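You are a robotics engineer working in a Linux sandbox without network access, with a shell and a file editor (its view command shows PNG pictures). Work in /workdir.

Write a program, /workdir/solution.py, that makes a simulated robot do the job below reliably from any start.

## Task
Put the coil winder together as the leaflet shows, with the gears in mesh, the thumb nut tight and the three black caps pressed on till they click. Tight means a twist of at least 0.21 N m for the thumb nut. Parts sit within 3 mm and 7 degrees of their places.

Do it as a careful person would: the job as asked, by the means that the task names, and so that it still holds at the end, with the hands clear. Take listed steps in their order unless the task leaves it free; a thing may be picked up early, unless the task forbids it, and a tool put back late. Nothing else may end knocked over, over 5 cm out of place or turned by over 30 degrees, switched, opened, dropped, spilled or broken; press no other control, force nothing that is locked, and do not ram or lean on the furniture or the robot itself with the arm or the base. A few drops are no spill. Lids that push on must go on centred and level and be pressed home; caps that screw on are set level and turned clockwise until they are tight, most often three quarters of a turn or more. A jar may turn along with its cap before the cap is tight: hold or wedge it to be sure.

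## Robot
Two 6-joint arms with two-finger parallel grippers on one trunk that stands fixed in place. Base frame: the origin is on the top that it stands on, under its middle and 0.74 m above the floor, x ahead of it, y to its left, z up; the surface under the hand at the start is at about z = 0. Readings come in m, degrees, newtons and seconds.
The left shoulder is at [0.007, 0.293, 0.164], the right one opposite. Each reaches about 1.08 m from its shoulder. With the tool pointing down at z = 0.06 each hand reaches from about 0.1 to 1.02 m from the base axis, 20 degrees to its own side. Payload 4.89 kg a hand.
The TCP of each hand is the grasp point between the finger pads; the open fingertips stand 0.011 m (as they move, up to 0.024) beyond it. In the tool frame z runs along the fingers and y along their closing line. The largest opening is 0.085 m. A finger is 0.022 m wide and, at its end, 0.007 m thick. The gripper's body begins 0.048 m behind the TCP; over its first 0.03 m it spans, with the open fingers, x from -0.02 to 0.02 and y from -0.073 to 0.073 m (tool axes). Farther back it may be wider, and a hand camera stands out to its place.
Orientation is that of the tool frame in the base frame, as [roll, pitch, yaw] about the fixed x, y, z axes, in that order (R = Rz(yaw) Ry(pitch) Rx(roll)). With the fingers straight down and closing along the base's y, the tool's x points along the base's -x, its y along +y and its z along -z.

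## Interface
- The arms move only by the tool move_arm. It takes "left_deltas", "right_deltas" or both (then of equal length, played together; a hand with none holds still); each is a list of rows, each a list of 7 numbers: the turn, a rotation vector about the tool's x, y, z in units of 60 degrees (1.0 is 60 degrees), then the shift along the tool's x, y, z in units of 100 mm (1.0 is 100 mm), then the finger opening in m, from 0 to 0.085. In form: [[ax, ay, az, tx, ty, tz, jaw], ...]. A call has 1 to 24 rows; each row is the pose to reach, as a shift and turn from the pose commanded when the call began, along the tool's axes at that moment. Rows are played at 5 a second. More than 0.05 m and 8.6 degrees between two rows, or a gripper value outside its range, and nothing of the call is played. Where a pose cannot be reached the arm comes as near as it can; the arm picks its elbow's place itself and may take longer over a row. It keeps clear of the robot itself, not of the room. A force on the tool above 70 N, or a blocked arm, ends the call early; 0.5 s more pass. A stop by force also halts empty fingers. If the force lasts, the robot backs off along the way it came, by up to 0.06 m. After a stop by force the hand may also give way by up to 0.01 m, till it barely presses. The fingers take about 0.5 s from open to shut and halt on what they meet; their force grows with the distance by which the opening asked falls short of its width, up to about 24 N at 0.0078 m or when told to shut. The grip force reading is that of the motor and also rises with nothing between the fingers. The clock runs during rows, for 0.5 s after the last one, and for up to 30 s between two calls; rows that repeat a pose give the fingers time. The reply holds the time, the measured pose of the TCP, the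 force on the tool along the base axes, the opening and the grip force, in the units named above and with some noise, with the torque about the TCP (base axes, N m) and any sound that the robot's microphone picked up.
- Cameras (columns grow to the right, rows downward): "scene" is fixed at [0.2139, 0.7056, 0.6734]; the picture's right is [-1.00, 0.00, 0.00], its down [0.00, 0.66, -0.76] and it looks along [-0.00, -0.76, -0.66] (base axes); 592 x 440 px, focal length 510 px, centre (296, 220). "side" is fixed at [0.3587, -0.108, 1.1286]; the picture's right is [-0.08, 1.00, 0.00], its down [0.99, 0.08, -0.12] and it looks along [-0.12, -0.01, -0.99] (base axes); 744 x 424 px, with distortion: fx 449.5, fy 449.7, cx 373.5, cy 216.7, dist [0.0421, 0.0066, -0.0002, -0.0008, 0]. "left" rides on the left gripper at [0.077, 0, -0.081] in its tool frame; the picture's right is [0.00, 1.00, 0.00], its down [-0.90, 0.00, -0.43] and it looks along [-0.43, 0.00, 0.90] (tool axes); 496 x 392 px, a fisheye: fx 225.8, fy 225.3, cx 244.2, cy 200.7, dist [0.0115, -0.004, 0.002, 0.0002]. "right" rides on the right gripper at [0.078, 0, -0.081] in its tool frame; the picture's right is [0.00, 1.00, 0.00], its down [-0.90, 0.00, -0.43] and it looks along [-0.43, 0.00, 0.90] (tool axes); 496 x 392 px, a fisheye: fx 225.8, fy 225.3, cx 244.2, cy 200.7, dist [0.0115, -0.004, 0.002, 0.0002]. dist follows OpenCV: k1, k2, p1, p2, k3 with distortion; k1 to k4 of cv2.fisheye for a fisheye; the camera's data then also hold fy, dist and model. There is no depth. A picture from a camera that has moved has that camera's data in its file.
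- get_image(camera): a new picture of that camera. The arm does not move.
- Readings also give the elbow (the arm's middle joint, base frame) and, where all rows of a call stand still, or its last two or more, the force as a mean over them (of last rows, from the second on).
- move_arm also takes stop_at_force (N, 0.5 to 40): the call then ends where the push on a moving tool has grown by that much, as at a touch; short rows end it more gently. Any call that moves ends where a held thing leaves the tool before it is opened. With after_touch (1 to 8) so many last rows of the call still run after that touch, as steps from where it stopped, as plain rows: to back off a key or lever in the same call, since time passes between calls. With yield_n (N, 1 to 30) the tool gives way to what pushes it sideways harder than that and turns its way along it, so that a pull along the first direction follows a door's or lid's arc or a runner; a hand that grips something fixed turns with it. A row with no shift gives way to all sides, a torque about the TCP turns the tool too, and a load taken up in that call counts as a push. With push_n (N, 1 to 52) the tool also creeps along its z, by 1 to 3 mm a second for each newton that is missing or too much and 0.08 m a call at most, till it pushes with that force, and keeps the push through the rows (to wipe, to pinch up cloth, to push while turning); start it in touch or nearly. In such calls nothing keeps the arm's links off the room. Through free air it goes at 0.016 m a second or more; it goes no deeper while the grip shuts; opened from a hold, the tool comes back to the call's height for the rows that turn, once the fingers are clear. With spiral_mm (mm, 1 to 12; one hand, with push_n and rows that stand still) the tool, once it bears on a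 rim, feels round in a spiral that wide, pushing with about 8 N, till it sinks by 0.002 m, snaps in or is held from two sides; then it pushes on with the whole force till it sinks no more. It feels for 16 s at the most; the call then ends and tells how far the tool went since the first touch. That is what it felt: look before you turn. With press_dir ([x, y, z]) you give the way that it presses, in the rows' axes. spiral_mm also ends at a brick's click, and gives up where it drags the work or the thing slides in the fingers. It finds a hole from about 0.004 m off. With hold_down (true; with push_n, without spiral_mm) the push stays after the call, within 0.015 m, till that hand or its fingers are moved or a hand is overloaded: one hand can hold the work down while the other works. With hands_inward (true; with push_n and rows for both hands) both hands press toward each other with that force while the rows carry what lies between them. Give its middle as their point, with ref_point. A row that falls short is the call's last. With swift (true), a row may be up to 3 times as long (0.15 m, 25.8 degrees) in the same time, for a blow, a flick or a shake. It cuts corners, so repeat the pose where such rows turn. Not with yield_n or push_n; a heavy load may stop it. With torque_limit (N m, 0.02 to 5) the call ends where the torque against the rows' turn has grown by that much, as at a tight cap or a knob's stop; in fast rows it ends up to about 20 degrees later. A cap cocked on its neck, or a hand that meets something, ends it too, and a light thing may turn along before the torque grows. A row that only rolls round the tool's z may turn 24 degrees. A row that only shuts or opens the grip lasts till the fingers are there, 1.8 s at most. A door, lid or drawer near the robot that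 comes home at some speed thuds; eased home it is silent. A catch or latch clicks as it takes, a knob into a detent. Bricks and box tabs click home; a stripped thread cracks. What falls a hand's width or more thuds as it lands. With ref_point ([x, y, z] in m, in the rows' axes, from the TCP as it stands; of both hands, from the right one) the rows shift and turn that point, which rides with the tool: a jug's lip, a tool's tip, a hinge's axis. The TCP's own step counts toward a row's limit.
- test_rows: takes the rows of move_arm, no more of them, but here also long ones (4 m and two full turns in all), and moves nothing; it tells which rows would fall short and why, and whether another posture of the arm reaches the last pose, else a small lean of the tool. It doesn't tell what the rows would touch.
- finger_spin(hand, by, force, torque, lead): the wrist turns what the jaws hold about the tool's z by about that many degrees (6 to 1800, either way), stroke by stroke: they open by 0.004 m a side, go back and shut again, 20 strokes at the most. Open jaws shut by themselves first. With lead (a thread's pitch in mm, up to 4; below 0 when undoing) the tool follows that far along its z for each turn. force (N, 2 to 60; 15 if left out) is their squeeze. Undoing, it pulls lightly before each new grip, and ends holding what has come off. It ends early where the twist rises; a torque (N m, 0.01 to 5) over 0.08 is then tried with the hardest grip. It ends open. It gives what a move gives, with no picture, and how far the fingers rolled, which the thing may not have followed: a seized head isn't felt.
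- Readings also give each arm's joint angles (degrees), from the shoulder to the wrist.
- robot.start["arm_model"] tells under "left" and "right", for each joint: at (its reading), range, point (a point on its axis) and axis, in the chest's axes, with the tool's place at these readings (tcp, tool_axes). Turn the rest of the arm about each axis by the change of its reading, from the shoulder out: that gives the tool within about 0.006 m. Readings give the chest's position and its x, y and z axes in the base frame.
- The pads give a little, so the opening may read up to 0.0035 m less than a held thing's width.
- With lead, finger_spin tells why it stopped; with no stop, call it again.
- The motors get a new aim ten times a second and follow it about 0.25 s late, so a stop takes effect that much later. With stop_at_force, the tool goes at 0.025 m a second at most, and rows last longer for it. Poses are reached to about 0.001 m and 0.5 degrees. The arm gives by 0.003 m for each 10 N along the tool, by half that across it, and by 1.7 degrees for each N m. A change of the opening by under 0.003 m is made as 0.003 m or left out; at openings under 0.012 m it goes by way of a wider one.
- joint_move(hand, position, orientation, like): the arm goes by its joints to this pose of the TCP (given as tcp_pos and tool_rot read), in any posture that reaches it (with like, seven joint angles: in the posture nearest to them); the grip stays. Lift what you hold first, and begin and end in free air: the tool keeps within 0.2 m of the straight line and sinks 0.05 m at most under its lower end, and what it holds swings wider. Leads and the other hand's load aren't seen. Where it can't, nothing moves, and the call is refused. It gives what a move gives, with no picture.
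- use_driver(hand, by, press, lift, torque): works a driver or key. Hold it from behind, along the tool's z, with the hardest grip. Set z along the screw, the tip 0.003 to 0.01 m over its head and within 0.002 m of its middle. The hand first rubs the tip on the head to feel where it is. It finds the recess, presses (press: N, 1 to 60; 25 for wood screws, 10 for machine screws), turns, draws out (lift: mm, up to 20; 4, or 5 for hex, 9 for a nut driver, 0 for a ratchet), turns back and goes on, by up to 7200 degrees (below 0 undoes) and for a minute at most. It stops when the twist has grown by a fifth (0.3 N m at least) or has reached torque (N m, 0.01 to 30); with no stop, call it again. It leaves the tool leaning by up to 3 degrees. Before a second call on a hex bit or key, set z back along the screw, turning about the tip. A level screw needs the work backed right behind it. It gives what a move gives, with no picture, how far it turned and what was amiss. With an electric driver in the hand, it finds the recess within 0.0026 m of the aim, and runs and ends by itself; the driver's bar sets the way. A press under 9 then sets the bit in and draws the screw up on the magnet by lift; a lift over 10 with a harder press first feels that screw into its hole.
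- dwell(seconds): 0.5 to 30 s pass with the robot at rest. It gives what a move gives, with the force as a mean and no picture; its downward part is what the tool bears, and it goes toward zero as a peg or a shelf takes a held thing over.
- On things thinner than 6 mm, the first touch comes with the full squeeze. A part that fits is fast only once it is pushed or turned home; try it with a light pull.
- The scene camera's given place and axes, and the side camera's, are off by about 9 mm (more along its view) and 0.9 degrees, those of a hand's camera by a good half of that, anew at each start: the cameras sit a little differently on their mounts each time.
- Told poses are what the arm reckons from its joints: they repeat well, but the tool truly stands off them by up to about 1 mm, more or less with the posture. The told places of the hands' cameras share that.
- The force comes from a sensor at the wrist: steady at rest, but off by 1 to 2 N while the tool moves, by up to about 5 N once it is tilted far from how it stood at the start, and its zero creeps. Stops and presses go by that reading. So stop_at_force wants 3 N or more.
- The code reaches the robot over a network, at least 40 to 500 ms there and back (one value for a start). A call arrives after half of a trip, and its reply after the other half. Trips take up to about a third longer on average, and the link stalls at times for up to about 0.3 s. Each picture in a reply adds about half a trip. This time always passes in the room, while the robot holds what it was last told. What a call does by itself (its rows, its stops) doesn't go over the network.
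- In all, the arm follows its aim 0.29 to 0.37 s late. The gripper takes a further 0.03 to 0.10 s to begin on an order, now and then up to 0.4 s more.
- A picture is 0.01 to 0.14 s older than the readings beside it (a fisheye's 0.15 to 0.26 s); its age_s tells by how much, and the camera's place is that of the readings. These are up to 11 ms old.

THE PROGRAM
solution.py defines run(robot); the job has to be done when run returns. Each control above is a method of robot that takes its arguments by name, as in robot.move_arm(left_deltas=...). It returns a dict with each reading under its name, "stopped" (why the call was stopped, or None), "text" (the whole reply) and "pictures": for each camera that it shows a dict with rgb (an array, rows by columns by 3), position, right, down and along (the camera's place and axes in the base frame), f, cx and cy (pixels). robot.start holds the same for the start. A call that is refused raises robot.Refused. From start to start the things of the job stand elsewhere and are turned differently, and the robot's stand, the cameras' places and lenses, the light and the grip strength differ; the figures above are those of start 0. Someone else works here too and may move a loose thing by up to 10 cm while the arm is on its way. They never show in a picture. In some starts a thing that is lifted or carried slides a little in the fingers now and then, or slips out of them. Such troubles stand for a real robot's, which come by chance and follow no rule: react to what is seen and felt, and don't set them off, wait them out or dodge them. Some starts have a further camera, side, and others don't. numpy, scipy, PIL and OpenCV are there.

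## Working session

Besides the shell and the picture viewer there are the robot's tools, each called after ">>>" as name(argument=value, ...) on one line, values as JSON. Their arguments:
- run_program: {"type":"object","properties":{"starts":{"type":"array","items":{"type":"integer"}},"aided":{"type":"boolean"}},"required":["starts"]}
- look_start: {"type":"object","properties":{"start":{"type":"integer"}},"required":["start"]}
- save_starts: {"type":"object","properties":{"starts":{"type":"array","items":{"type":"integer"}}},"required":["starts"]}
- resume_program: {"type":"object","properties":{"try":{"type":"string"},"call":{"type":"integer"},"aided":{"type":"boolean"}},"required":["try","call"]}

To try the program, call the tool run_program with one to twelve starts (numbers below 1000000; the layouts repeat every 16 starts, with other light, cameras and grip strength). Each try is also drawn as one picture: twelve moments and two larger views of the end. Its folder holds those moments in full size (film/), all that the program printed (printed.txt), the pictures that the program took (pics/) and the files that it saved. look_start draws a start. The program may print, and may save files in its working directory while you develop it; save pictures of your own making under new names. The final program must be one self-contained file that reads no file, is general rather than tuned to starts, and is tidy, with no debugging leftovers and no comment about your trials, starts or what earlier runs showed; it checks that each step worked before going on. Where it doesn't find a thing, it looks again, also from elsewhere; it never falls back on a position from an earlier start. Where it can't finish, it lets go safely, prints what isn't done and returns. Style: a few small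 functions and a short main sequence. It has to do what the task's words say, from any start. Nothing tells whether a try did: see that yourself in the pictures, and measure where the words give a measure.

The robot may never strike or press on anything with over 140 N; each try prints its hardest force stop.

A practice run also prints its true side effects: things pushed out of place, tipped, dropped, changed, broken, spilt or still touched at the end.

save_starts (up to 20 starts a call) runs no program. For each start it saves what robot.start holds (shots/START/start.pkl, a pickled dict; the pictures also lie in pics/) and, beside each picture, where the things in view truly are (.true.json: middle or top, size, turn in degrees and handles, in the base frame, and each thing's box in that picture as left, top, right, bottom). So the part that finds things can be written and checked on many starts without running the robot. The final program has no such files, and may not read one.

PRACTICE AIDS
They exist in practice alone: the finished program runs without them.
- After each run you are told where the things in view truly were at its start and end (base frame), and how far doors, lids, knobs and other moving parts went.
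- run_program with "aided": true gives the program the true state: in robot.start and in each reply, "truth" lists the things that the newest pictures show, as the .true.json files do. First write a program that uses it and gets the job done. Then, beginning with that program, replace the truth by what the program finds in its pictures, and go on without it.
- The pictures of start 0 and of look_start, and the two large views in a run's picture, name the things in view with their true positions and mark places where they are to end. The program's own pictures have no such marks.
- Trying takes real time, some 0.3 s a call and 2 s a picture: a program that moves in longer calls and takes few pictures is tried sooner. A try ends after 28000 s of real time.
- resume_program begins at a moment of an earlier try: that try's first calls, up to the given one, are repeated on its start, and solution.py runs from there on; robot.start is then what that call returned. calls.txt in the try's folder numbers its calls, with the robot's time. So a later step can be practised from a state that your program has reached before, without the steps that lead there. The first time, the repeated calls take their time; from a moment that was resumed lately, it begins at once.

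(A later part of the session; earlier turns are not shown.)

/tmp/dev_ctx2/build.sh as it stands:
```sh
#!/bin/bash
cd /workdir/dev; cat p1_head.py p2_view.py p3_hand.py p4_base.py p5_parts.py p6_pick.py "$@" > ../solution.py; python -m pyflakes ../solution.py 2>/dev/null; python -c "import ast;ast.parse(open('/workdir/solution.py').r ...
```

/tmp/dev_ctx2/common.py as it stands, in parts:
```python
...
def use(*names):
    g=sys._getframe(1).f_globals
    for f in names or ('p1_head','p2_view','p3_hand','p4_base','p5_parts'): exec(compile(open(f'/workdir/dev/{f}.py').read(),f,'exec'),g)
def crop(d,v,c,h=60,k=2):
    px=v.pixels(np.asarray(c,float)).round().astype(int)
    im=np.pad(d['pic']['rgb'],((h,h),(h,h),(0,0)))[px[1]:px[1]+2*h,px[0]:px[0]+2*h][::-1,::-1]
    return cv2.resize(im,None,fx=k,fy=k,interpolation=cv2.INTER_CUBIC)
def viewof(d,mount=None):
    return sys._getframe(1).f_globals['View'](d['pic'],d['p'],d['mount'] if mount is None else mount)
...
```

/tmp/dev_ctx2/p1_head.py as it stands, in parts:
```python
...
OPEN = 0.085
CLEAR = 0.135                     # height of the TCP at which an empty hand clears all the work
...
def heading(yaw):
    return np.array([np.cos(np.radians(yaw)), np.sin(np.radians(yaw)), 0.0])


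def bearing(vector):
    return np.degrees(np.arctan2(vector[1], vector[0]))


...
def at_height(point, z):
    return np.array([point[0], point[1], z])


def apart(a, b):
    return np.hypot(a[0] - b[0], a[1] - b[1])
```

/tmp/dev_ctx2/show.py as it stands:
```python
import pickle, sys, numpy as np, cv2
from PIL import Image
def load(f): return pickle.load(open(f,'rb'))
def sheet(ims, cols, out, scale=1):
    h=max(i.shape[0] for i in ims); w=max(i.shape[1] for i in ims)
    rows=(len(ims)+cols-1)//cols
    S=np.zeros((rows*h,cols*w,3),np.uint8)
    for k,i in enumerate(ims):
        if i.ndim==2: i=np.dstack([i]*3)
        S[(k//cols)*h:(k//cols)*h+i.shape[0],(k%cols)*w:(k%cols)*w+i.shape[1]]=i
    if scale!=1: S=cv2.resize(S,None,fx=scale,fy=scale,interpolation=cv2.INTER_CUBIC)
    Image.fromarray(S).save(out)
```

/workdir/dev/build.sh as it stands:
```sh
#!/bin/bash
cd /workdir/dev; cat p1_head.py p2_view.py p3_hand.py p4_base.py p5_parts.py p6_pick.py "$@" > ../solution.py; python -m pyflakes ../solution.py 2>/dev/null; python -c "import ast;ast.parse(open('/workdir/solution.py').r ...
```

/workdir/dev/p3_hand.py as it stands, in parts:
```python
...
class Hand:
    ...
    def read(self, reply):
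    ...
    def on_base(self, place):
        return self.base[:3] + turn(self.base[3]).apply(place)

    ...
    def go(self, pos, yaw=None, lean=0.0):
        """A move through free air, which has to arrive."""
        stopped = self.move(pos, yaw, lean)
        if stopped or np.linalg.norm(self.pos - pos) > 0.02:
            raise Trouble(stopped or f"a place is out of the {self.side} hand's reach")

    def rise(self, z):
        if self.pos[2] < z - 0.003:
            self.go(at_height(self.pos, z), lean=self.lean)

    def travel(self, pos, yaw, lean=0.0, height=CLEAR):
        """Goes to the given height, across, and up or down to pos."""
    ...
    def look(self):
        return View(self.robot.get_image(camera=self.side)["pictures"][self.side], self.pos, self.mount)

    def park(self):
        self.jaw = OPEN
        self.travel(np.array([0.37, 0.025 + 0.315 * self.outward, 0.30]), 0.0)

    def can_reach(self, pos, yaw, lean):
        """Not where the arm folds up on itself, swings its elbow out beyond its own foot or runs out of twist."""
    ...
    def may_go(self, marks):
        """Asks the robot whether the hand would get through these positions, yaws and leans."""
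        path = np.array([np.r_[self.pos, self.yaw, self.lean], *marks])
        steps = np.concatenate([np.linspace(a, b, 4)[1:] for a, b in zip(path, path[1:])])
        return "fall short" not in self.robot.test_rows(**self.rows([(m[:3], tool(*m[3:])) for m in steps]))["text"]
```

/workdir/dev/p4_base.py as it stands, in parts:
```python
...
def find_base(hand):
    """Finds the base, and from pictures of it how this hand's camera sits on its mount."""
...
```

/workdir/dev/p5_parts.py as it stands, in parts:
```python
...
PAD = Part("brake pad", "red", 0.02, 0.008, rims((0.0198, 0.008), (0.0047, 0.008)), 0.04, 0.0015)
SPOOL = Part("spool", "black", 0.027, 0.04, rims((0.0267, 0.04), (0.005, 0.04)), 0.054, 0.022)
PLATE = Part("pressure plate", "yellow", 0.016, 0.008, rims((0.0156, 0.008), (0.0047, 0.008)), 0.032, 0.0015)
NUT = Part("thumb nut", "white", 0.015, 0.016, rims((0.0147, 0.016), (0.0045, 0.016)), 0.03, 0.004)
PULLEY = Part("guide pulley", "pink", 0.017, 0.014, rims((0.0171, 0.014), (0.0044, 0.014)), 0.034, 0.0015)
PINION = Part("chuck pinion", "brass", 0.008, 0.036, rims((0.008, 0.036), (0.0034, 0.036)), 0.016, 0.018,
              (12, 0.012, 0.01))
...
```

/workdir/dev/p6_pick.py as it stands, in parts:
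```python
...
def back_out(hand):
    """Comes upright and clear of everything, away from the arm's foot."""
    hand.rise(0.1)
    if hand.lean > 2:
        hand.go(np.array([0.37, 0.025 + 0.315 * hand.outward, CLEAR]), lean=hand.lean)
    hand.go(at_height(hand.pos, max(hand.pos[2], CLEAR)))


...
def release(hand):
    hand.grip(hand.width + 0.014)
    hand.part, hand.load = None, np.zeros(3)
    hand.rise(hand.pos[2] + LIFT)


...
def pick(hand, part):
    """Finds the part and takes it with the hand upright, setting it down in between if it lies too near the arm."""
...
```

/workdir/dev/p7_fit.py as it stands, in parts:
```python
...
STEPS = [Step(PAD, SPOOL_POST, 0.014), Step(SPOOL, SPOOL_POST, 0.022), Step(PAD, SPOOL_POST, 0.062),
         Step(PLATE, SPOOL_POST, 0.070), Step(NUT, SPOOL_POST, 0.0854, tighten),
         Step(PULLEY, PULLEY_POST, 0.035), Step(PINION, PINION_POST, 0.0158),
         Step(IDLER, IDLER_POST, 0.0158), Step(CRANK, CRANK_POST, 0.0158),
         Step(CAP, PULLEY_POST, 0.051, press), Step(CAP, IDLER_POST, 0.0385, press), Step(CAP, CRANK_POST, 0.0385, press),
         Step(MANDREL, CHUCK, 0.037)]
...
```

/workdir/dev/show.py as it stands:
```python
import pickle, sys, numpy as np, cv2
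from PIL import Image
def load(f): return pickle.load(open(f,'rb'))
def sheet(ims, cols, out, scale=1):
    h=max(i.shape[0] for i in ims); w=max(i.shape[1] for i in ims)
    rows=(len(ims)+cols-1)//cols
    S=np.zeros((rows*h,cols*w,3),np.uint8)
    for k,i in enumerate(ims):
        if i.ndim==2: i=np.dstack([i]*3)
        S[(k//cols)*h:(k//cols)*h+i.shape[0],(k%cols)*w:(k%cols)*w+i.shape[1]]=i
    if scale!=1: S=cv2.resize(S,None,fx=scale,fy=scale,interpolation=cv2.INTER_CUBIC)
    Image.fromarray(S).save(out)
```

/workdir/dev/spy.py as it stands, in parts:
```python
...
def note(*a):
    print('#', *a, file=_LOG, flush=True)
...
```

```bash
cd /workdir/dev; cat > t14.py <<'E'
from common import *
use()
# slide statistics: truth centre against believed foot at check_hold
import collections
H={'brake pad':.008,'spool':.04,'pressure plate':.008,'thumb nut':.016,'guide pulley':.014,'chuck pinion':.036,'idler gear':.02,'crank gear':.038,'cap':.014,'mandrel':.056}
names=set()
for run in sorted(glob.glob('/workdir/runs/013_*')):
    out=[]
    for f in sorted(glob.glob(run+'/*.pkl')):
        d=pickle.load(open(f,'rb'))
        if 'check_hold' not in d['who']: continue
        foot=d['p']+d['R']@d['load']
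        c=[t for t in d['truth']]
        for t in c: names.add(t['name'])
        cen=foot+[0,0,H[d['tag']]/2]
        t=min(c,key=lambda t:np.linalg.norm(np.array(t['centre'])-cen))
        e=d['R'].T@(np.array(t['centre'])-cen)*1e3
        out.append(f"{d['tag'][:5]} {e[0]:.0f},{e[1]:.0f},{e[2]:.0f}"+(f" T{t['tilt']}" if t['tilt'] else ''))
    print(run[-7:],' | '.join(out))
print(names)
E
python t14.py
```

```text
start10 brake -1,-1,0 T1 | spool -0,-1,0 | brake -0,-0,-1 T1 | press -0,-1,-0 T1 | thumb 0,0,-0 T1 | guide -0,-1,0 | chuck 0,1,-1 | idler -0,1,0 | crank 0,2,0 | cap 0,1,-0 | cap -1,0,0 T1 | cap -0,1,-0 T1 | mandr -0,2,-0
start11 brake -1,-1,-0 | spool -0,-0,-0 T1 | brake -1,-1,0 T1 | press -1,-1,-0 | thumb 0,-0,0 | guide 0,-0,-0 | chuck -0,0,-0 | idler 0,0,0 | crank 0,0,-0 T1 | cap -1,-0,-0 | cap -1,0,0 | cap -1,0,0 | mandr -1,0,-0 T1
start17 brake -0,-0,-0 | spool -1,-1,0 | brake -1,-0,-0 | press -1,-1,-1 | thumb -1,-0,-0 T1 | guide -1,-1,0 | chuck -0,0,0 | idler -1,0,0 | crank 0,0,0 | cap -1,1,-1 | cap -2,-0,-0 | cap -1,0,-0 | mandr -0,-0,0
_start2 brake -1,0,0 T1 | spool -1,-0,0 | brake -1,0,0 | press -1,0,-0 | thumb -1,0,0 | guide 0,-0,-0 T1 | chuck -0,0,-0 | idler -0,-0,1 T1 | crank 1,-0,-0 | cap -2,-1,-0 | cap -2,-0,-0 T1 | cap -1,-1,-0 | mandr -0,0,-0
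start26 brake -0,-0,0 | spool -1,0,0 T1 | brake -0,0,-0 | press 0,0,-0 | thumb -1,-0,1 | chuck -0,1,0 | idler -1,0,0 | crank -1,0,-1 | cap -1,1,-1 | cap -0,1,0 | cap -1,1,0 | mandr -0,-0,0
_start3 brake -0,0,-0 | spool -1,-1,-0 | brake -0,-0,-0 T1 | press -1,0,0 | thumb -1,-0,0 | guide -1,-0,-0 T1 | chuck -0,1,-0 | idler -0,1,0 | crank -1,0,-0 | cap -1,-0,-0 | cap -2,0,-0 | cap -1,-0,-0 | mandr -1,-0,-0
start33 brake -1,0,-0 | spool -1,0,0 | brake -0,0,-0 | press -0,-1,0 | thumb -1,-1,0 | guide -0,0,0 | chuck 0,-0,-0 | idler -1,-0,0 | crank 0,-1,-1 | cap -2,-0,0 | cap -2,-0,-0 | cap -2,-0,-0 | mandr -0,-1,0
_start5 brake -1,-0,-1 | spool -1,-0,-0 | brake -0,-0,0 | press -0,-0,-0 | thumb -1,-0,-1 | guide -0,-0,0 | chuck -0,1,0 | idler -1,0,0 | crank -0,-0,-1 | cap -2,-0,0 | cap -2,1,-0 | cap -1,0,0 | mandr 0,1,-0
_start6 brake -0,0,-0 T1 | spool -0,-0,-0 T1 | brake -1,-0,0 | press -1,-0,-0 | thumb -1,0,-1 | guide 0,-0,-0 T1 | chuck -0,0,-0 | idler -1,-1,0 | crank 0,0,-0 | cap -1,0,0 | cap -2,0,0 | cap -1,-0,-2 | mandr -1,0,0
_start7 brake -0,-0,0 | spool -1,-1,-0 T1 | brake -1,0,0 | press -1,-0,0 | thumb -1,-0,0 | guide -0,-0,0 | chuck -1,-0,-0 | idler -1,-0,-0 | crank 0,-0,-0 | cap -1,-1,-0 | cap -1,-0,0 | cap -2,-1,0 | mandr -1,-1,-1 T1
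_start8 brake -0,-0,-0 | spool -1,-0,-0 | brake -1,0,-0 T1 | press -0,0,-0 T1 | thumb 0,0,-0 | guide -0,-0,0 | chuck -1,0,-0 | idler -0,0,-0 | crank -1,-0,-0 | cap -1,0,0 | cap -1,0,1 | cap -2,-0,-2
_start9 brake -1,0,-0 | spool 0,-0,-0 T1 | brake -0,-0,-0 | press -1,0,-1 T1 | thumb -0,0,-1 | guide 1,-0,-0 | chuck -0,0,0 | idler -1,0,-0 T1 | crank 1,0,-2 T3 | cap -1,-0,-1 T1 | cap -1,0,0 | cap -1,-0,0 T1 | mandr -1,-0,-1
{'winding mandrel', 'guide pulley', 'gear tray', 'pressure plate', 'push cap', 'crank gear', 'brake pad', 'thumb nut', 'mandrel holder', 'idler gear', 'wire spool', 'chuck pinion', 'leaflet', 'spool parts tray'}
```

```bash
cd /workdir/dev; cat show.py; cat > t15.py <<'E'
from common import *
use()
ims=[]
for run,who in (('013_start8',400),('013_start26',251)):
    fs=[f for f in sorted(glob.glob(f'/workdir/runs/{run}/*.pkl')) if int(os.path.basename(f)[:3])>who]
    n=0
    for f in fs:
        d=pickle.load(open(f,'rb'))
        if 'outlooks' in d['who'] and abs(d['p'][0]-0.4)<0.01:
            print(f,d['p']); ims.append(cv2.resize(d['pic']['rgb'][::-1,::-1],None,fx=1.6,fy=1.6,interpolation=cv2.INTER_CUBIC)); break
from PIL import Image
Image.fromarray(np.hstack(ims)).save('/workdir/v/a.png')
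E
python t15.py
```

```text
import pickle, sys, numpy as np, cv2
from PIL import Image
def load(f): return pickle.load(open(f,'rb'))
def sheet(ims, cols, out, scale=1):
    h=max(i.shape[0] for i in ims); w=max(i.shape[1] for i in ims)
    rows=(len(ims)+cols-1)//cols
    S=np.zeros((rows*h,cols*w,3),np.uint8)
    for k,i in enumerate(ims):
        if i.ndim==2: i=np.dstack([i]*3)
        S[(k//cols)*h:(k//cols)*h+i.shape[0],(k%cols)*w:(k%cols)*w+i.shape[1]]=i
    if scale!=1: S=cv2.resize(S,None,fx=scale,fy=scale,interpolation=cv2.INTER_CUBIC)
    Image.fromarray(S).save(out)
/workdir/runs/013_start26/593.pkl [0.3999 0.0793 0.3003]
```

View /workdir/v/a.png

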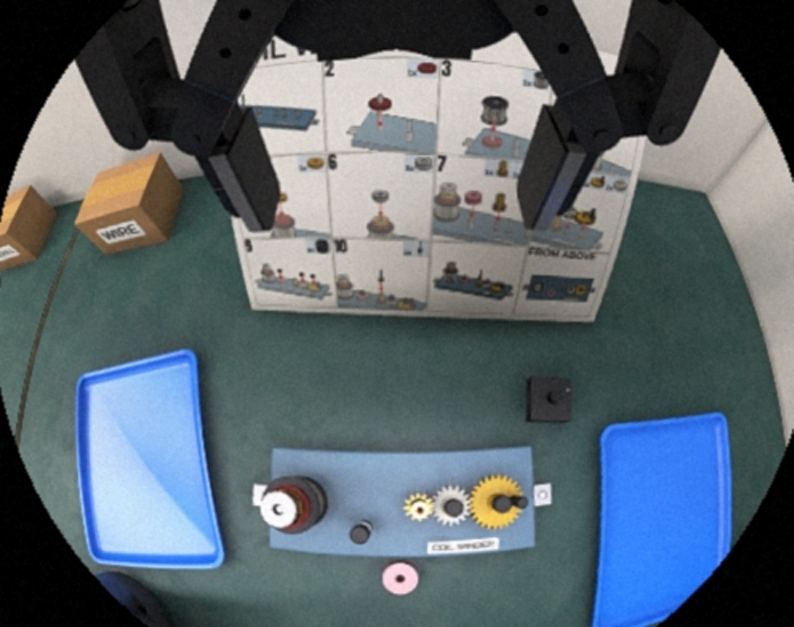

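```bash
cd /workdir; python - <<'E'
import json,glob
for s in range(16):
    T={}
    for f in glob.glob(f'shots/{s}/pics/*.true.json'):
        j=json.load(open(f))
        for t in (j if isinstance(j,list) else j.get('things',j)):
            T.setdefault(t['name'],t)
    if s==0:
        print({k:(v.get('size')) for k,v in T.items()})
    print(s,' '.join(f"{k.split()[0][:6]}{[round(c*1e3) for c in (T[k].get('centre') or T[k].get('top'))]}/{T[k].get('yaw')}" for k in T if k in('leaflet','mandrel holder','gear tray','spool parts tray') or 'base' in k or 'winder' in k))
E
```

```text
{'brake pad': [0.04, 0.04, 0.008], 'wire spool': [0.054, 0.054, 0.04], 'pressure plate': [0.032, 0.032, 0.008], 'guide pulley': [0.034, 0.034, 0.014], 'chuck pinion': [0.028, 0.028, 0.036], 'idler gear': [0.04, 0.04, 0.02], 'crank gear': [0.056, 0.056, 0.038], 'winding mandrel': [0.014, 0.014, 0.056], 'thumb nut': [0.03, 0.03, 0.016], 'push cap': [0.017, 0.017, 0.014], 'leaflet': [0.42, 0.193, 0.265], 'mandrel holder': [0.048, 0.048, 0.018], 'small carton': [0.14, 0.11, 0.09]}
0 leafle[640, -53, 133]/-97.0 mandre[464, -144, 9]/-94.0
1 leafle[636, 129, 133]/-84.0 mandre[470, -26, 9]/-87.0
2 leafle[618, -77, 133]/-89.0 mandre[433, -121, 9]/-92.0
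3 leafle[644, 50, 133]/-89.0 mandre[477, 23, 9]/-130.0 spool[301, 368, 8]/-99.0
4 leafle[680, 120, 133]/-90.0 spool[295, 361, 8]/-105.0 mandre[439, -99, 9]/-63.0
5 mandre[441, -166, 9]/-56.0 gear[483, -360, 8]/-91.0 leafle[642, 3, 133]/-84.0
6 leafle[615, 4, 133]/-94.0 mandre[451, -9, 9]/-110.0
7 leafle[673, -5, 133]/-91.0 mandre[477, -79, 9]/-59.0
8 leafle[676, 30, 133]/-90.0 mandre[485, -95, 9]/-70.0 spool[420, 301, 8]/-96.0
9 leafle[661, -67, 133]/-90.0 mandre[447, 45, 9]/-64.0
10 leafle[579, 48, 133]/-93.0
11 mandre[443, -15, 9]/-56.0 gear[461, -281, 8]/-112.0
12 leafle[608, 88, 133]/-88.0 mandre[427, -48, 9]/-97.0
13 leafle[657, -13, 133]/-92.0 mandre[488, -70, 9]/-100.0
14 leafle[629, 99, 133]/-84.0 mandre[451, -42, 9]/-82.0
15 mandre[447, -66, 9]/-113.0 leafle[621, 127, 133]/-94.0
```

```bash
cd /workdir/dev; cat > e9.py <<'E'

def run(robot):
    rng = np.random.default_rng(int(abs(robot.start['left_tcp_pos'][0]) * 1e4))
    left, right = Hand(robot, "left"), Hand(robot, "right")
    left.park(); right.park()
    for hand in (right, left):
        find_base(hand); hand.park()
    NAMES = {'spool': 'wire spool', 'cap': 'push cap', 'mandrel': 'winding mandrel'}
    for k, step in enumerate(STEPS):
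        if k == 2: continue
        robot.tag = step.part.name
        note("STEP", step.part.name)
        hand = left if step.part in (PAD, SPOOL, PLATE, NUT, PULLEY) else right
        if step.part is PINION: left.park()
        try:
            pick(hand, step.part)
            hand.rise(CLEAR)
            goal = at_height(hand.on_base(step.post), CLEAR)
            share = rng.uniform(0.45, 1.0)
            lean = rng.choice([0, 0, 25, 45]) if step.part not in (SPOOL,) else 0
            start = hand.pos + (goal - hand.pos) * max(share - 0.3, 0)
            hand.go(start, lean=float(lean))
            n = 4
            poses = [(hand.pos + (goal - hand.pos) / np.linalg.norm(goal - hand.pos) * 0.025 * (i + 1), hand.rot) for i in range(n)]
            rows = hand.rows(poses)
            for r in rows[hand.side + '_deltas']: r[6] = min(hand.width + 0.004, OPEN)
            hand.read(robot.move_arm(**rows))
            lost = hand.pos.copy()
            hand.part, hand.load, hand.jaw = None, np.zeros(3), OPEN
            hand.travel(np.array([max(lost[0], 0.36), lost[1], 0.30]), 0.0)
            r = robot.get_image(camera=hand.side)
            same = [t for t in r['truth'] if t['name'] == NAMES.get(step.part.name, step.part.name)]
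            t = min(same, key=lambda t: apart(t['centre'], lost))
            c = np.array(t['centre'])
            note('DROPPED', step.part.name, 'lean', lean, 'at', lost.round(3), '->', t)
            out = bearing(c - hand.root)
            for aside in (0, -60, -120, 60, 120):
                pos = at_height(c - 0.04 * heading(out + aside), 0.11)
                if hand.can_reach(pos, out + aside, 0) and hand.may_go([[*at_height(pos, CLEAR), out + aside, 0], [*pos, out + aside, 0]]):
                    hand.travel(pos, out + aside, height=0.11 if hand.pos[2] < 0.12 else CLEAR)
                    hand.look()
        except Trouble as trouble:
            note('TROUBLE', trouble)
            release(hand); back_out(hand)
    right.park()
E
sed -n '1,/^def run/p' p7_fit.py | sed '$d' > /tmp/p7n.py; cat /tmp/p7n.py e9.py > /tmp/e9all.py; ./build.sh /tmp/e9all.py spy.py
```

```text
(no output)
```

>>> run_program(starts=[1,5,7,8], aided=true)

```text
start 1: the program ran to its end; ended at 596 s after 426 calls; force stops 1, the hardest at 70 N; side effects: none; picture: runs/014_start1/film.png
truly, at the start (base frame, m): brake pad middle [0.237, 0.361, 0.008], turned -59.0 degrees; brake pad middle [0.411, 0.362, 0.008], turned -59.0 degrees; wire spool middle [0.363, 0.432, 0.024], turned -59.0 degrees; pressure plate middle [0.348, 0.323, 0.008], turned -59.0 degrees; guide pulley middle [0.284, 0.284, 0.011], turned -59.0 degrees; chuck pinion middle [0.243, -0.249, 0.022], turned -80.0 degrees; idler gear middle [0.264, -0.336, 0.014], turned -80.0 degrees; crank gear middle [0.395, -0.302, 0.023], turned -80.0 degrees; winding mandrel middle [0.47, -0.026, 0.032], turned -87.0 degrees; thumb nut middle [0.296, 0.397, 0.012], turned -59.0 degrees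; push cap middle [0.311, -0.231, 0.011], turned -80.0 degrees; push cap middle [0.316, -0.286, 0.011], turned -80.0 degrees; push cap middle [0.375, -0.219, 0.011], turned -80.0 degrees; leaflet middle [0.636, 0.129, 0.133], turned -84.0 degrees; small carton middle [0.707, 0.46, 0.045], turned -84.0 degrees; mandrel holder middle [0.47, -0.026, 0.009], turned -87.0 degrees
truly, at the end (base frame, m): brake pad middle [0.237, 0.361, 0.008], turned -59.0 degrees; brake pad middle [0.358, 0.211, 0.004], turned -55.0 degrees; wire spool middle [0.34, 0.299, 0.03], turned -55.0 degrees; pressure plate middle [0.348, 0.323, 0.008], turned -59.0 degrees; guide pulley middle [0.284, 0.284, 0.011], turned -59.0 degrees; chuck pinion middle [0.211, 0.001, 0.018], turned -67.0 degrees; idler gear middle [0.233, 0.053, 0.01], turned -12.0 degrees; crank gear middle [0.384, -0.301, 0.012], turned 98.0 degrees; winding mandrel middle [0.329, -0.053, 0.021], turned 29.0 degrees; thumb nut middle [0.231, 0.139, 0.008], turned 156.0 degrees; push cap middle [0.353, -0.162, 0.008], turned -156.0 degrees; push cap middle [0.241, 0.022, 0.008], turned -94.0 degrees; push cap middle [0.322, -0.16, 0.008], turned -58.0 degrees; gear tray middle [0.326, -0.284, 0.008], turned -80.0 degrees; spool parts tray middle [0.324, 0.361, 0.008], turned -59.0 degrees; leaflet middle [0.636, 0.129, 0.133], turned -84.0 degrees

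start 5: the program ran to its end; ended at 610 s after 448 calls; force stops 0; side effects: none; picture: runs/014_start5/film.png
truly, at the start (base frame, m): brake pad middle [0.222, 0.274, 0.008], turned -63.0 degrees; brake pad middle [0.397, 0.26, 0.008], turned -63.0 degrees; wire spool middle [0.354, 0.334, 0.024], turned -63.0 degrees; pressure plate middle [0.33, 0.227, 0.008], turned -63.0 degrees; guide pulley middle [0.263, 0.193, 0.011], turned -63.0 degrees; chuck pinion middle [0.409, -0.308, 0.022], turned -91.0 degrees; idler gear middle [0.412, -0.398, 0.014], turned -91.0 degrees; crank gear middle [0.547, -0.391, 0.023], turned -91.0 degrees; winding mandrel middle [0.441, -0.166, 0.032], turned -56.0 degrees; thumb nut middle [0.285, 0.305, 0.012], turned -63.0 degrees; push cap middle [0.479, -0.305, 0.011], turned -91.0 degrees; push cap middle [0.473, -0.36, 0.011], turned -91.0 degrees; push cap middle [0.544, -0.306, 0.011], turned -91.0 degrees; mandrel holder middle [0.441, -0.166, 0.009], turned -56.0 degrees; gear tray middle [0.483, -0.36, 0.008], turned -91.0 degrees; leaflet middle [0.642, 0.003, 0.133], turned -84.0 degrees
truly, at the end (base frame, m): brake pad middle [0.249, 0.001, 0.004], turned -84.0 degrees; brake pad middle [0.397, 0.26, 0.008], turned -63.0 degrees; wire spool middle [0.335, 0.128, 0.02], turned -55.0 degrees; pressure plate middle [0.319, 0.089, 0.009], turned -177.0 degrees; guide pulley middle [0.232, 0.037, 0.007], turned -21.0 degrees; chuck pinion middle [0.39, -0.221, 0.012], turned 138.0 degrees; idler gear middle [0.275, -0.265, 0.014], turned 164.0 degrees; crank gear middle [0.437, -0.295, 0.023], turned -95.0 degrees; winding mandrel middle [0.437, -0.1, 0.007], turned 94.0 degrees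; thumb nut middle [0.285, 0.305, 0.012], turned -67.0 degrees; push cap middle [0.446, -0.362, 0.011], turned 154.0 degrees; push cap middle [0.428, -0.225, 0.008], turned -49.0 degrees; push cap middle [0.391, -0.172, 0.008], turned 104.0 degrees; spool parts tray middle [0.31, 0.267, 0.008], turned -63.0 degrees; mandrel holder middle [0.441, -0.166, 0.009], turned -56.0 degrees; gear tray middle [0.483, -0.36, 0.008], turned -91.0 degrees

start 7: the program crashed; ended at 472 s after 374 calls; force stops 0; side effects: none; picture: runs/014_start7/film.png
truly, at the start (base frame, m): brake pad middle [0.257, 0.364, 0.008], turned -88.0 degrees; brake pad middle [0.411, 0.28, 0.008], turned -88.0 degrees; wire spool middle [0.402, 0.365, 0.024], turned -88.0 degrees; pressure plate middle [0.336, 0.277, 0.008], turned -88.0 degrees; guide pulley middle [0.261, 0.274, 0.011], turned -88.0 degrees; chuck pinion middle [0.226, -0.192, 0.022], turned -97.0 degrees; idler gear middle [0.219, -0.282, 0.014], turned -97.0 degrees; crank gear middle [0.355, -0.29, 0.023], turned -97.0 degrees; winding mandrel middle [0.477, -0.079, 0.032], turned -59.0 degrees; thumb nut middle [0.327, 0.367, 0.012], turned -88.0 degrees; push cap middle [0.296, -0.196, 0.011], turned -97.0 degrees; push cap middle [0.284, -0.25, 0.011], turned -97.0 degrees; push cap middle [0.36, -0.205, 0.011], turned -97.0 degrees; leaflet middle [0.673, -0.005, 0.133], turned -91.0 degrees; mandrel holder middle [0.477, -0.079, 0.009], turned -59.0 degrees; small carton middle [0.707, 0.46, 0.045], turned -84.0 degrees
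truly, at the end (base frame, m): 
Traceback (most recent call last):
  File "solution.py", line 915, in run
    _run(Spy(robot))
    ~~~~^^^^^^^^^^^^
  File "solution.py", line 843, in run
    t = min(same, key=lambda t: apart(t['centre'], lost))
ValueError: min() iterable argument is empty

start 8: the program ran to its end; ended at 708 s after 469 calls; force stops 0; side effects: none; picture: runs/014_start8/film.png
truly, at the start (base frame, m): brake pad middle [0.351, 0.354, 0.008], turned -96.0 degrees; brake pad middle [0.49, 0.248, 0.008], turned -96.0 degrees; wire spool middle [0.494, 0.333, 0.024], turned -96.0 degrees; pressure plate middle [0.415, 0.256, 0.008], turned -96.0 degrees; guide pulley middle [0.341, 0.264, 0.011], turned -96.0 degrees; chuck pinion middle [0.25, -0.22, 0.022], turned -112.0 degrees; idler gear middle [0.221, -0.305, 0.014], turned -112.0 degrees; crank gear middle [0.35, -0.347, 0.023], turned -112.0 degrees; winding mandrel middle [0.485, -0.095, 0.032], turned -70.0 degrees; thumb nut middle [0.42, 0.346, 0.012], turned -96.0 degrees; push cap middle [0.317, -0.241, 0.011], turned -112.0 degrees; push cap middle [0.292, -0.29, 0.011], turned -112.0 degrees; push cap middle [0.377, -0.266, 0.011], turned -112.0 degrees; leaflet middle [0.676, 0.03, 0.133], turned -90.0 degrees; mandrel holder middle [0.485, -0.095, 0.009], turned -70.0 degrees; spool parts tray middle [0.42, 0.301, 0.008], turned -96.0 degrees
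truly, at the end (base frame, m): brake pad middle [0.31, 0.227, 0.014], turned 4.0 degrees; brake pad middle [0.505, 0.243, 0.008], turned -102.0 degrees; wire spool middle [0.463, 0.27, 0.024], turned -98.0 degrees; pressure plate middle [0.376, 0.195, 0.015], turned -116.0 degrees; guide pulley middle [0.224, 0.247, 0.017], turned 92.0 degrees; chuck pinion middle [0.132, 0.068, 0.012], turned -82.0 degrees; idler gear middle [0.238, -0.005, 0.01], turned -52.0 degrees; crank gear middle [0.289, -0.345, 0.023], turned -76.0 degrees; winding mandrel middle [0.45, -0.016, 0.007], turned 154.0 degrees; thumb nut middle [0.422, 0.347, 0.012], turned -92.0 degrees; push cap middle [0.226, 0.026, 0.008], turned 115.0 degrees; push cap middle [0.236, 0.018, 0.017], turned -13.0 degrees; push cap middle [0.313, -0.136, 0.008], turned 123.0 degrees; spool parts tray middle [0.42, 0.301, 0.008], turned -96.0 degrees; gear tray middle [0.301, -0.294, 0.008], turned -112.0 degrees; mandrel holder middle [0.485, -0.095, 0.009], turned -70.0 degrees
```

```bash
cd /workdir/runs; for s in 1 5 7 8; do echo == $s; grep -h "DROPPED\|TROUBLE" 014_start$s/log.txt | sed -E "s/\{'name.*'centre': //; s/'size.*'yaw'/yaw/; s/, 'box.*//" | cut -c1-200; done; grep -B1 "passed its limit" 014_start1/log.txt | cut -c1-200; python - <<'E'
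import pickle,glob
d=pickle.load(open(sorted(glob.glob('/workdir/runs/014_start8/*.pkl'))[-1],'rb'))
print(d['truth'][0])
E
```

```text
== 1
# DROPPED brake pad lean 0 at [0.323 0.117 0.135] -> [0.358, 0.211, 0.004], yaw: -55.0, 'tilt': 0, 'foot_top_z': [0.0, 0.008]}
# DROPPED spool lean 0 at [0.337 0.209 0.136] -> [0.337, 0.3, 0.03], yaw: -55.0, 'tilt': 15, 'foot_top_z': [0.001, 0.059]}
# TROUBLE the pressure plate was not found
# DROPPED thumb nut lean 25 at [0.338 0.135 0.135] -> [0.231, 0.139, 0.008], yaw: 156.0, 'tilt': 180, 'foot_top_z': [0.0, 0.016]}
# TROUBLE the fingers met something beside the guide pulley
# TROUBLE stopped in row 4 (right hand): the held thing left the tool; the commanded pose is now the measured one
# DROPPED idler gear lean 25 at [ 0.316 -0.007  0.135] -> [0.234, 0.053, 0.01], yaw: -13.0, 'tilt': 0, 'foot_top_z': [0.0, 0.02]}
# DROPPED crank gear lean 0 at [ 0.335 -0.092  0.134] -> [0.384, -0.301, 0.012], yaw: 98.0, 'tilt': 145, 'foot_top_z': [-0.021, 0.046]}
# DROPPED cap lean 45 at [0.306 0.01  0.136] -> [0.241, 0.022, 0.008], yaw: -94.0, 'tilt': 90, 'foot_top_z': [-0.003, 0.019]}
# DROPPED cap lean 45 at [ 0.325 -0.035  0.135] -> [0.241, 0.022, 0.008], yaw: -94.0, 'tilt': 90, 'foot_top_z': [-0.003, 0.019]}
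# DROPPED cap lean 45 at [ 0.322 -0.047  0.134] -> [0.241, 0.022, 0.008], yaw: -94.0, 'tilt': 90, 'foot_top_z': [-0.003, 0.019]}
# DROPPED mandrel lean 45 at [0.28  0.027 0.134] -> [0.329, -0.053, 0.021], yaw: 29.0, 'tilt': 90, 'foot_top_z': [0.012, 0.029]}
== 5
# DROPPED brake pad lean 0 at [0.343 0.034 0.136] -> [0.249, 0.001, 0.004], yaw: -84.0, 'tilt': 0, 'foot_top_z': [0.0, 0.008]}
# DROPPED spool lean 0 at [0.327 0.023 0.134] -> [0.335, 0.128, 0.02], yaw: -55.0, 'tilt': 0, 'foot_top_z': [0.0, 0.04]}
# DROPPED pressure plate lean 0 at [ 0.327 -0.003  0.135] -> [0.319, 0.089, 0.009], yaw: -177.0, 'tilt': 161, 'foot_top_z': [-0.002, 0.02]}
# TROUBLE stopped in row 3 (left hand): the held thing left the tool; the commanded pose is now the measured one
# DROPPED guide pulley lean 25 at [ 0.349 -0.032  0.135] -> [0.232, 0.037, 0.007], yaw: -21.0, 'tilt': 0, 'foot_top_z': [0.0, 0.014]}
# DROPPED chuck pinion lean 0 at [ 0.353 -0.157  0.135] -> [0.39, -0.221, 0.012], yaw: 138.0, 'tilt': 101, 'foot_top_z': [-0.009, 0.032]}
# DROPPED idler gear lean 25 at [ 0.327 -0.116  0.135] -> [0.275, -0.265, 0.014], yaw: 164.0, 'tilt': 136, 'foot_top_z': [-0.012, 0.04]}
# DROPPED crank gear lean 0 at [ 0.382 -0.219  0.135] -> [0.437, -0.295, 0.023], yaw: -95.0, 'tilt': 0, 'foot_top_z': [0.004, 0.042]}
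# DROPPED cap lean 45 at [ 0.361 -0.142  0.134] -> [0.428, -0.225, 0.008], yaw: -49.0, 'tilt': 90, 'foot_top_z': [-0.003, 0.019]}
# DROPPED cap lean 45 at [ 0.398 -0.202  0.136] -> [0.428, -0.225, 0.008], yaw: -49.0, 'tilt': 90, 'foot_top_z': [-0.003, 0.019]}
# DROPPED cap lean 0 at [ 0.319 -0.156  0.135] -> [0.391, -0.172, 0.008], yaw: 104.0, 'tilt': 90, 'foot_top_z': [-0.003, 0.019]}
# DROPPED mandrel lean 0 at [ 0.318 -0.079  0.135] -> [0.437, -0.1, 0.007], yaw: 94.0, 'tilt': 90, 'foot_top_z': [-0.002, 0.015]}
== 7
# DROPPED brake pad lean 45 at [0.319 0.124 0.134] -> [0.222, 0.098, 0.004], yaw: -136.0, 'tilt': 0, 'foot_top_z': [0.0, 0.008]}
# DROPPED spool lean 0 at [0.348 0.191 0.134] -> [0.377, 0.282, 0.028], yaw: -77.0, 'tilt': 9, 'foot_top_z': [0.003, 0.053]}
# DROPPED pressure plate lean 0 at [0.327 0.14  0.135] -> [0.333, 0.239, 0.008], yaw: -88.0, 'tilt': 0, 'foot_top_z': [0.004, 0.012]}
# DROPPED thumb nut lean 0 at [0.327 0.142 0.134] -> [0.328, 0.24, 0.02], yaw: -80.0, 'tilt': 0, 'foot_top_z': [0.012, 0.028]}
# DROPPED guide pulley lean 25 at [0.347 0.082 0.135] -> [0.246, 0.066, 0.007], yaw: -123.0, 'tilt': 0, 'foot_top_z': [0.0, 0.014]}
# DROPPED chuck pinion lean 0 at [0.337 0.015 0.134] -> [0.238, 0.004, 0.018], yaw: -53.0, 'tilt': 0, 'foot_top_z': [0.0, 0.036]}
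# DROPPED idler gear lean 0 at [ 0.375 -0.012  0.134] -> [0.258, -0.063, 0.012], yaw: -24.0, 'tilt': 170, 'foot_top_z': [-0.003, 0.026]}
# DROPPED crank gear lean 0 at [ 0.332 -0.107  0.134] -> [0.276, -0.217, 0.03], yaw: -102.0, 'tilt': 17, 'foot_top_z': [0.001, 0.06]}
== 8
# DROPPED brake pad lean 25 at [0.329 0.144 0.135] -> [0.31, 0.227, 0.014], yaw: 4.0, 'tilt': 160, 'foot_top_z': [0.003, 0.026]}
# DROPPED spool lean 0 at [0.368 0.179 0.135] -> [0.454, 0.27, 0.028], yaw: -98.0, 'tilt': 10, 'foot_top_z': [0.003, 0.053]}
# DROPPED pressure plate lean 0 at [0.319 0.117 0.135] -> [0.376, 0.195, 0.016], yaw: -115.0, 'tilt': 61, 'foot_top_z': [-0.002, 0.034]}
# TROUBLE stopped in row 4 (left hand): the held thing left the tool; the commanded pose is now the measured one
# DROPPED guide pulley lean 45 at [0.31  0.096 0.135] -> [0.224, 0.247, 0.017], yaw: 92.0, 'tilt': 90, 'foot_top_z': [-0.007, 0.041]}
# DROPPED chuck pinion lean 25 at [0.365 0.019 0.136] -> [0.132, 0.068, 0.012], yaw: -82.0, 'tilt': 102, 'foot_top_z': [-0.011, 0.035]}
# DROPPED idler gear lean 0 at [ 0.334 -0.018  0.134] -> [0.238, -0.004, 0.01], yaw: -52.0, 'tilt': 0, 'foot_top_z': [0.0, 0.02]}
# DROPPED crank gear lean 45 at [ 0.331 -0.108  0.135] -> [0.289, -0.345, 0.023], yaw: -76.0, 'tilt': 0, 'foot_top_z': [0.004, 0.042]}
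# DROPPED cap lean 25 at [0.341 0.068 0.135] -> [0.226, 0.026, 0.008], yaw: 115.0, 'tilt': 90, 'foot_top_z': [-0.003, 0.019]}
# DROPPED cap lean 25 at [ 0.324 -0.014  0.134] -> [0.236, 0.018, 0.017], yaw: -13.0, 'tilt': 131, 'foot_top_z': [0.005, 0.03]}
# DROPPED cap lean 45 at [ 0.34  -0.115  0.135] -> [0.313, -0.136, 0.008], yaw: 123.0, 'tilt': 90, 'foot_top_z': [-0.003, 0.019]}
# DROPPED mandrel lean 0 at [0.322 0.017 0.135] -> [0.45, -0.016, 0.007], yaw: 154.0, 'tilt': 90, 'foot_top_z': [-0.002, 0.015]}
192 r 281s travel<put_down  p=[212.6   1.   63.3] y=59.9 t=3.8 F=[1.1, 0.1, -1.2] Tz=0.02 w=17.3 g=37.2 
193 r 283s put_down<pick {'stop_at_force': 3} p=[212.7   0.8  43.2] y=59.9 t=3.9 F=[0.2, -0.9, 0.3] Tz=0.0 w=16.7 g=35.6  stopped in row 2 (right hand): the force on the tool passed its limit at 70 N 
{'name': 'brake pad', 'centre': [0.31, 0.227, 0.014], 'size': [0.04, 0.04, 0.008], 'yaw': 4.0, 'tilt': 160, 'foot_top_z': [0.003, 0.026]}
```

```bash
cd /workdir/dev; cat > drops.py <<'E'
from common import *
import re,ast
def drops(pattern='014_*'):
    out=[]
    for run in sorted(glob.glob('/workdir/runs/'+pattern)):
        cur=None; last=None
        for l in open(run+'/log.txt'):
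            m=re.match(r'(\d+) . LOOK',l)
            if m:
                last=load(f'{run}/{int(m[1]):03d}.pkl')
                if cur: cur['views'].append(last)
            if l.startswith('# STEP'): cur=None
            if l.startswith('# DROPPED'):
                t=ast.literal_eval(l[l.index('{'):]); cur=dict(run=run[-6:],t=t,outlook=last,views=[],tag=last['tag']); out.append(cur)
    return out
E
cat > t16.py <<'E'
from drops import *
use()
ims=[]
for D in drops():
    if D['tag'] not in ('cap','mandrel','chuck pinion'): continue
    if len(D['views'])<3: print('few',D['run'],D['tag'],len(D['views'])); continue
    print(D['run'],D['tag'],D['t']['centre'],D['t']['tilt'],len(D['views']))
    row=[crop(d,viewof(d),D['t']['centre'],26,3) for d in D['views']]
    ims+= (row+[row[0]*0]*5)[:5]
sheet([np.clip(255*(i/255.)**0.6,0,255).astype(np.uint8) for i in ims],10,'/workdir/v/a.png')
E
python t16.py
```

```text
start1 cap [0.241, 0.022, 0.008] 90 3
start1 cap [0.241, 0.022, 0.008] 90 5
start1 cap [0.241, 0.022, 0.008] 90 5
start1 mandrel [0.329, -0.053, 0.021] 90 3
start5 chuck pinion [0.39, -0.221, 0.012] 101 5
start5 cap [0.428, -0.225, 0.008] 90 3
start5 cap [0.428, -0.225, 0.008] 90 3
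start5 cap [0.391, -0.172, 0.008] 90 5
start5 mandrel [0.437, -0.1, 0.007] 90 3
start7 chuck pinion [0.238, 0.004, 0.018] 0 5
start8 chuck pinion [0.132, 0.068, 0.012] 102 3
start8 cap [0.226, 0.026, 0.008] 90 3
start8 cap [0.236, 0.018, 0.017] 131 3
start8 cap [0.313, -0.136, 0.008] 90 3
start8 mandrel [0.45, -0.016, 0.007] 90 3
```

View /workdir/v/a.png

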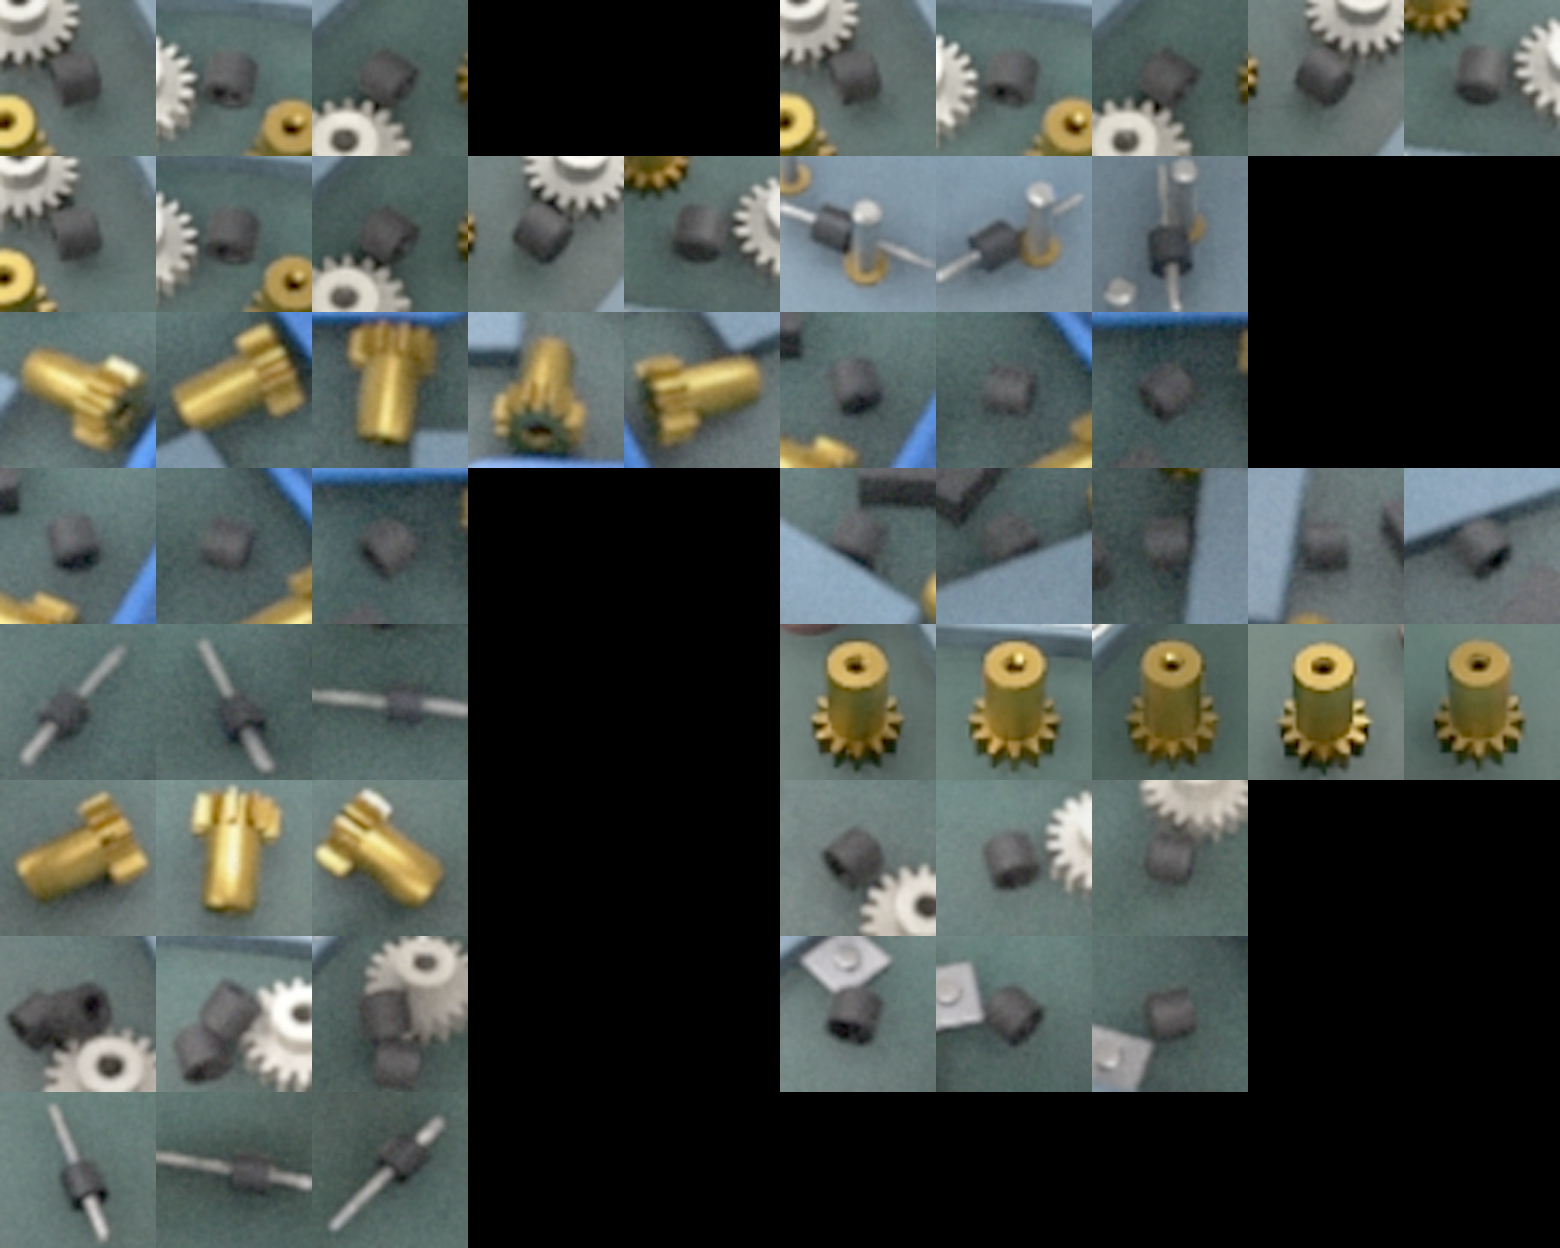

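```bash
cd /workdir/dev; cat > t17.py <<'E'
from drops import *
use()
ims=[]
for D in drops():
    if D['tag'] in ('cap','mandrel','chuck pinion'): continue
    if D['t']['tilt']==0 or len(D['views'])<2: continue
    print(D['run'],D['tag'],D['t']['centre'],D['t']['tilt'],len(D['views']))
    row=[crop(d,viewof(d),D['t']['centre'],48,1.6) for d in D['views']]
    ims+= (row+[row[0]*0]*5)[:3]
sheet(ims,9,'/workdir/v/a.png')
E
python t17.py
```

```text
start1 spool [0.337, 0.3, 0.03] 15 3
start1 crank gear [0.384, -0.301, 0.012] 145 3
start5 pressure plate [0.319, 0.089, 0.009] 161 3
start7 spool [0.377, 0.282, 0.028] 9 3
start7 idler gear [0.258, -0.063, 0.012] 170 3
start7 crank gear [0.276, -0.217, 0.03] 17 3
start8 brake pad [0.31, 0.227, 0.014] 160 5
start8 spool [0.454, 0.27, 0.028] 10 5
start8 pressure plate [0.376, 0.195, 0.016] 61 3
```

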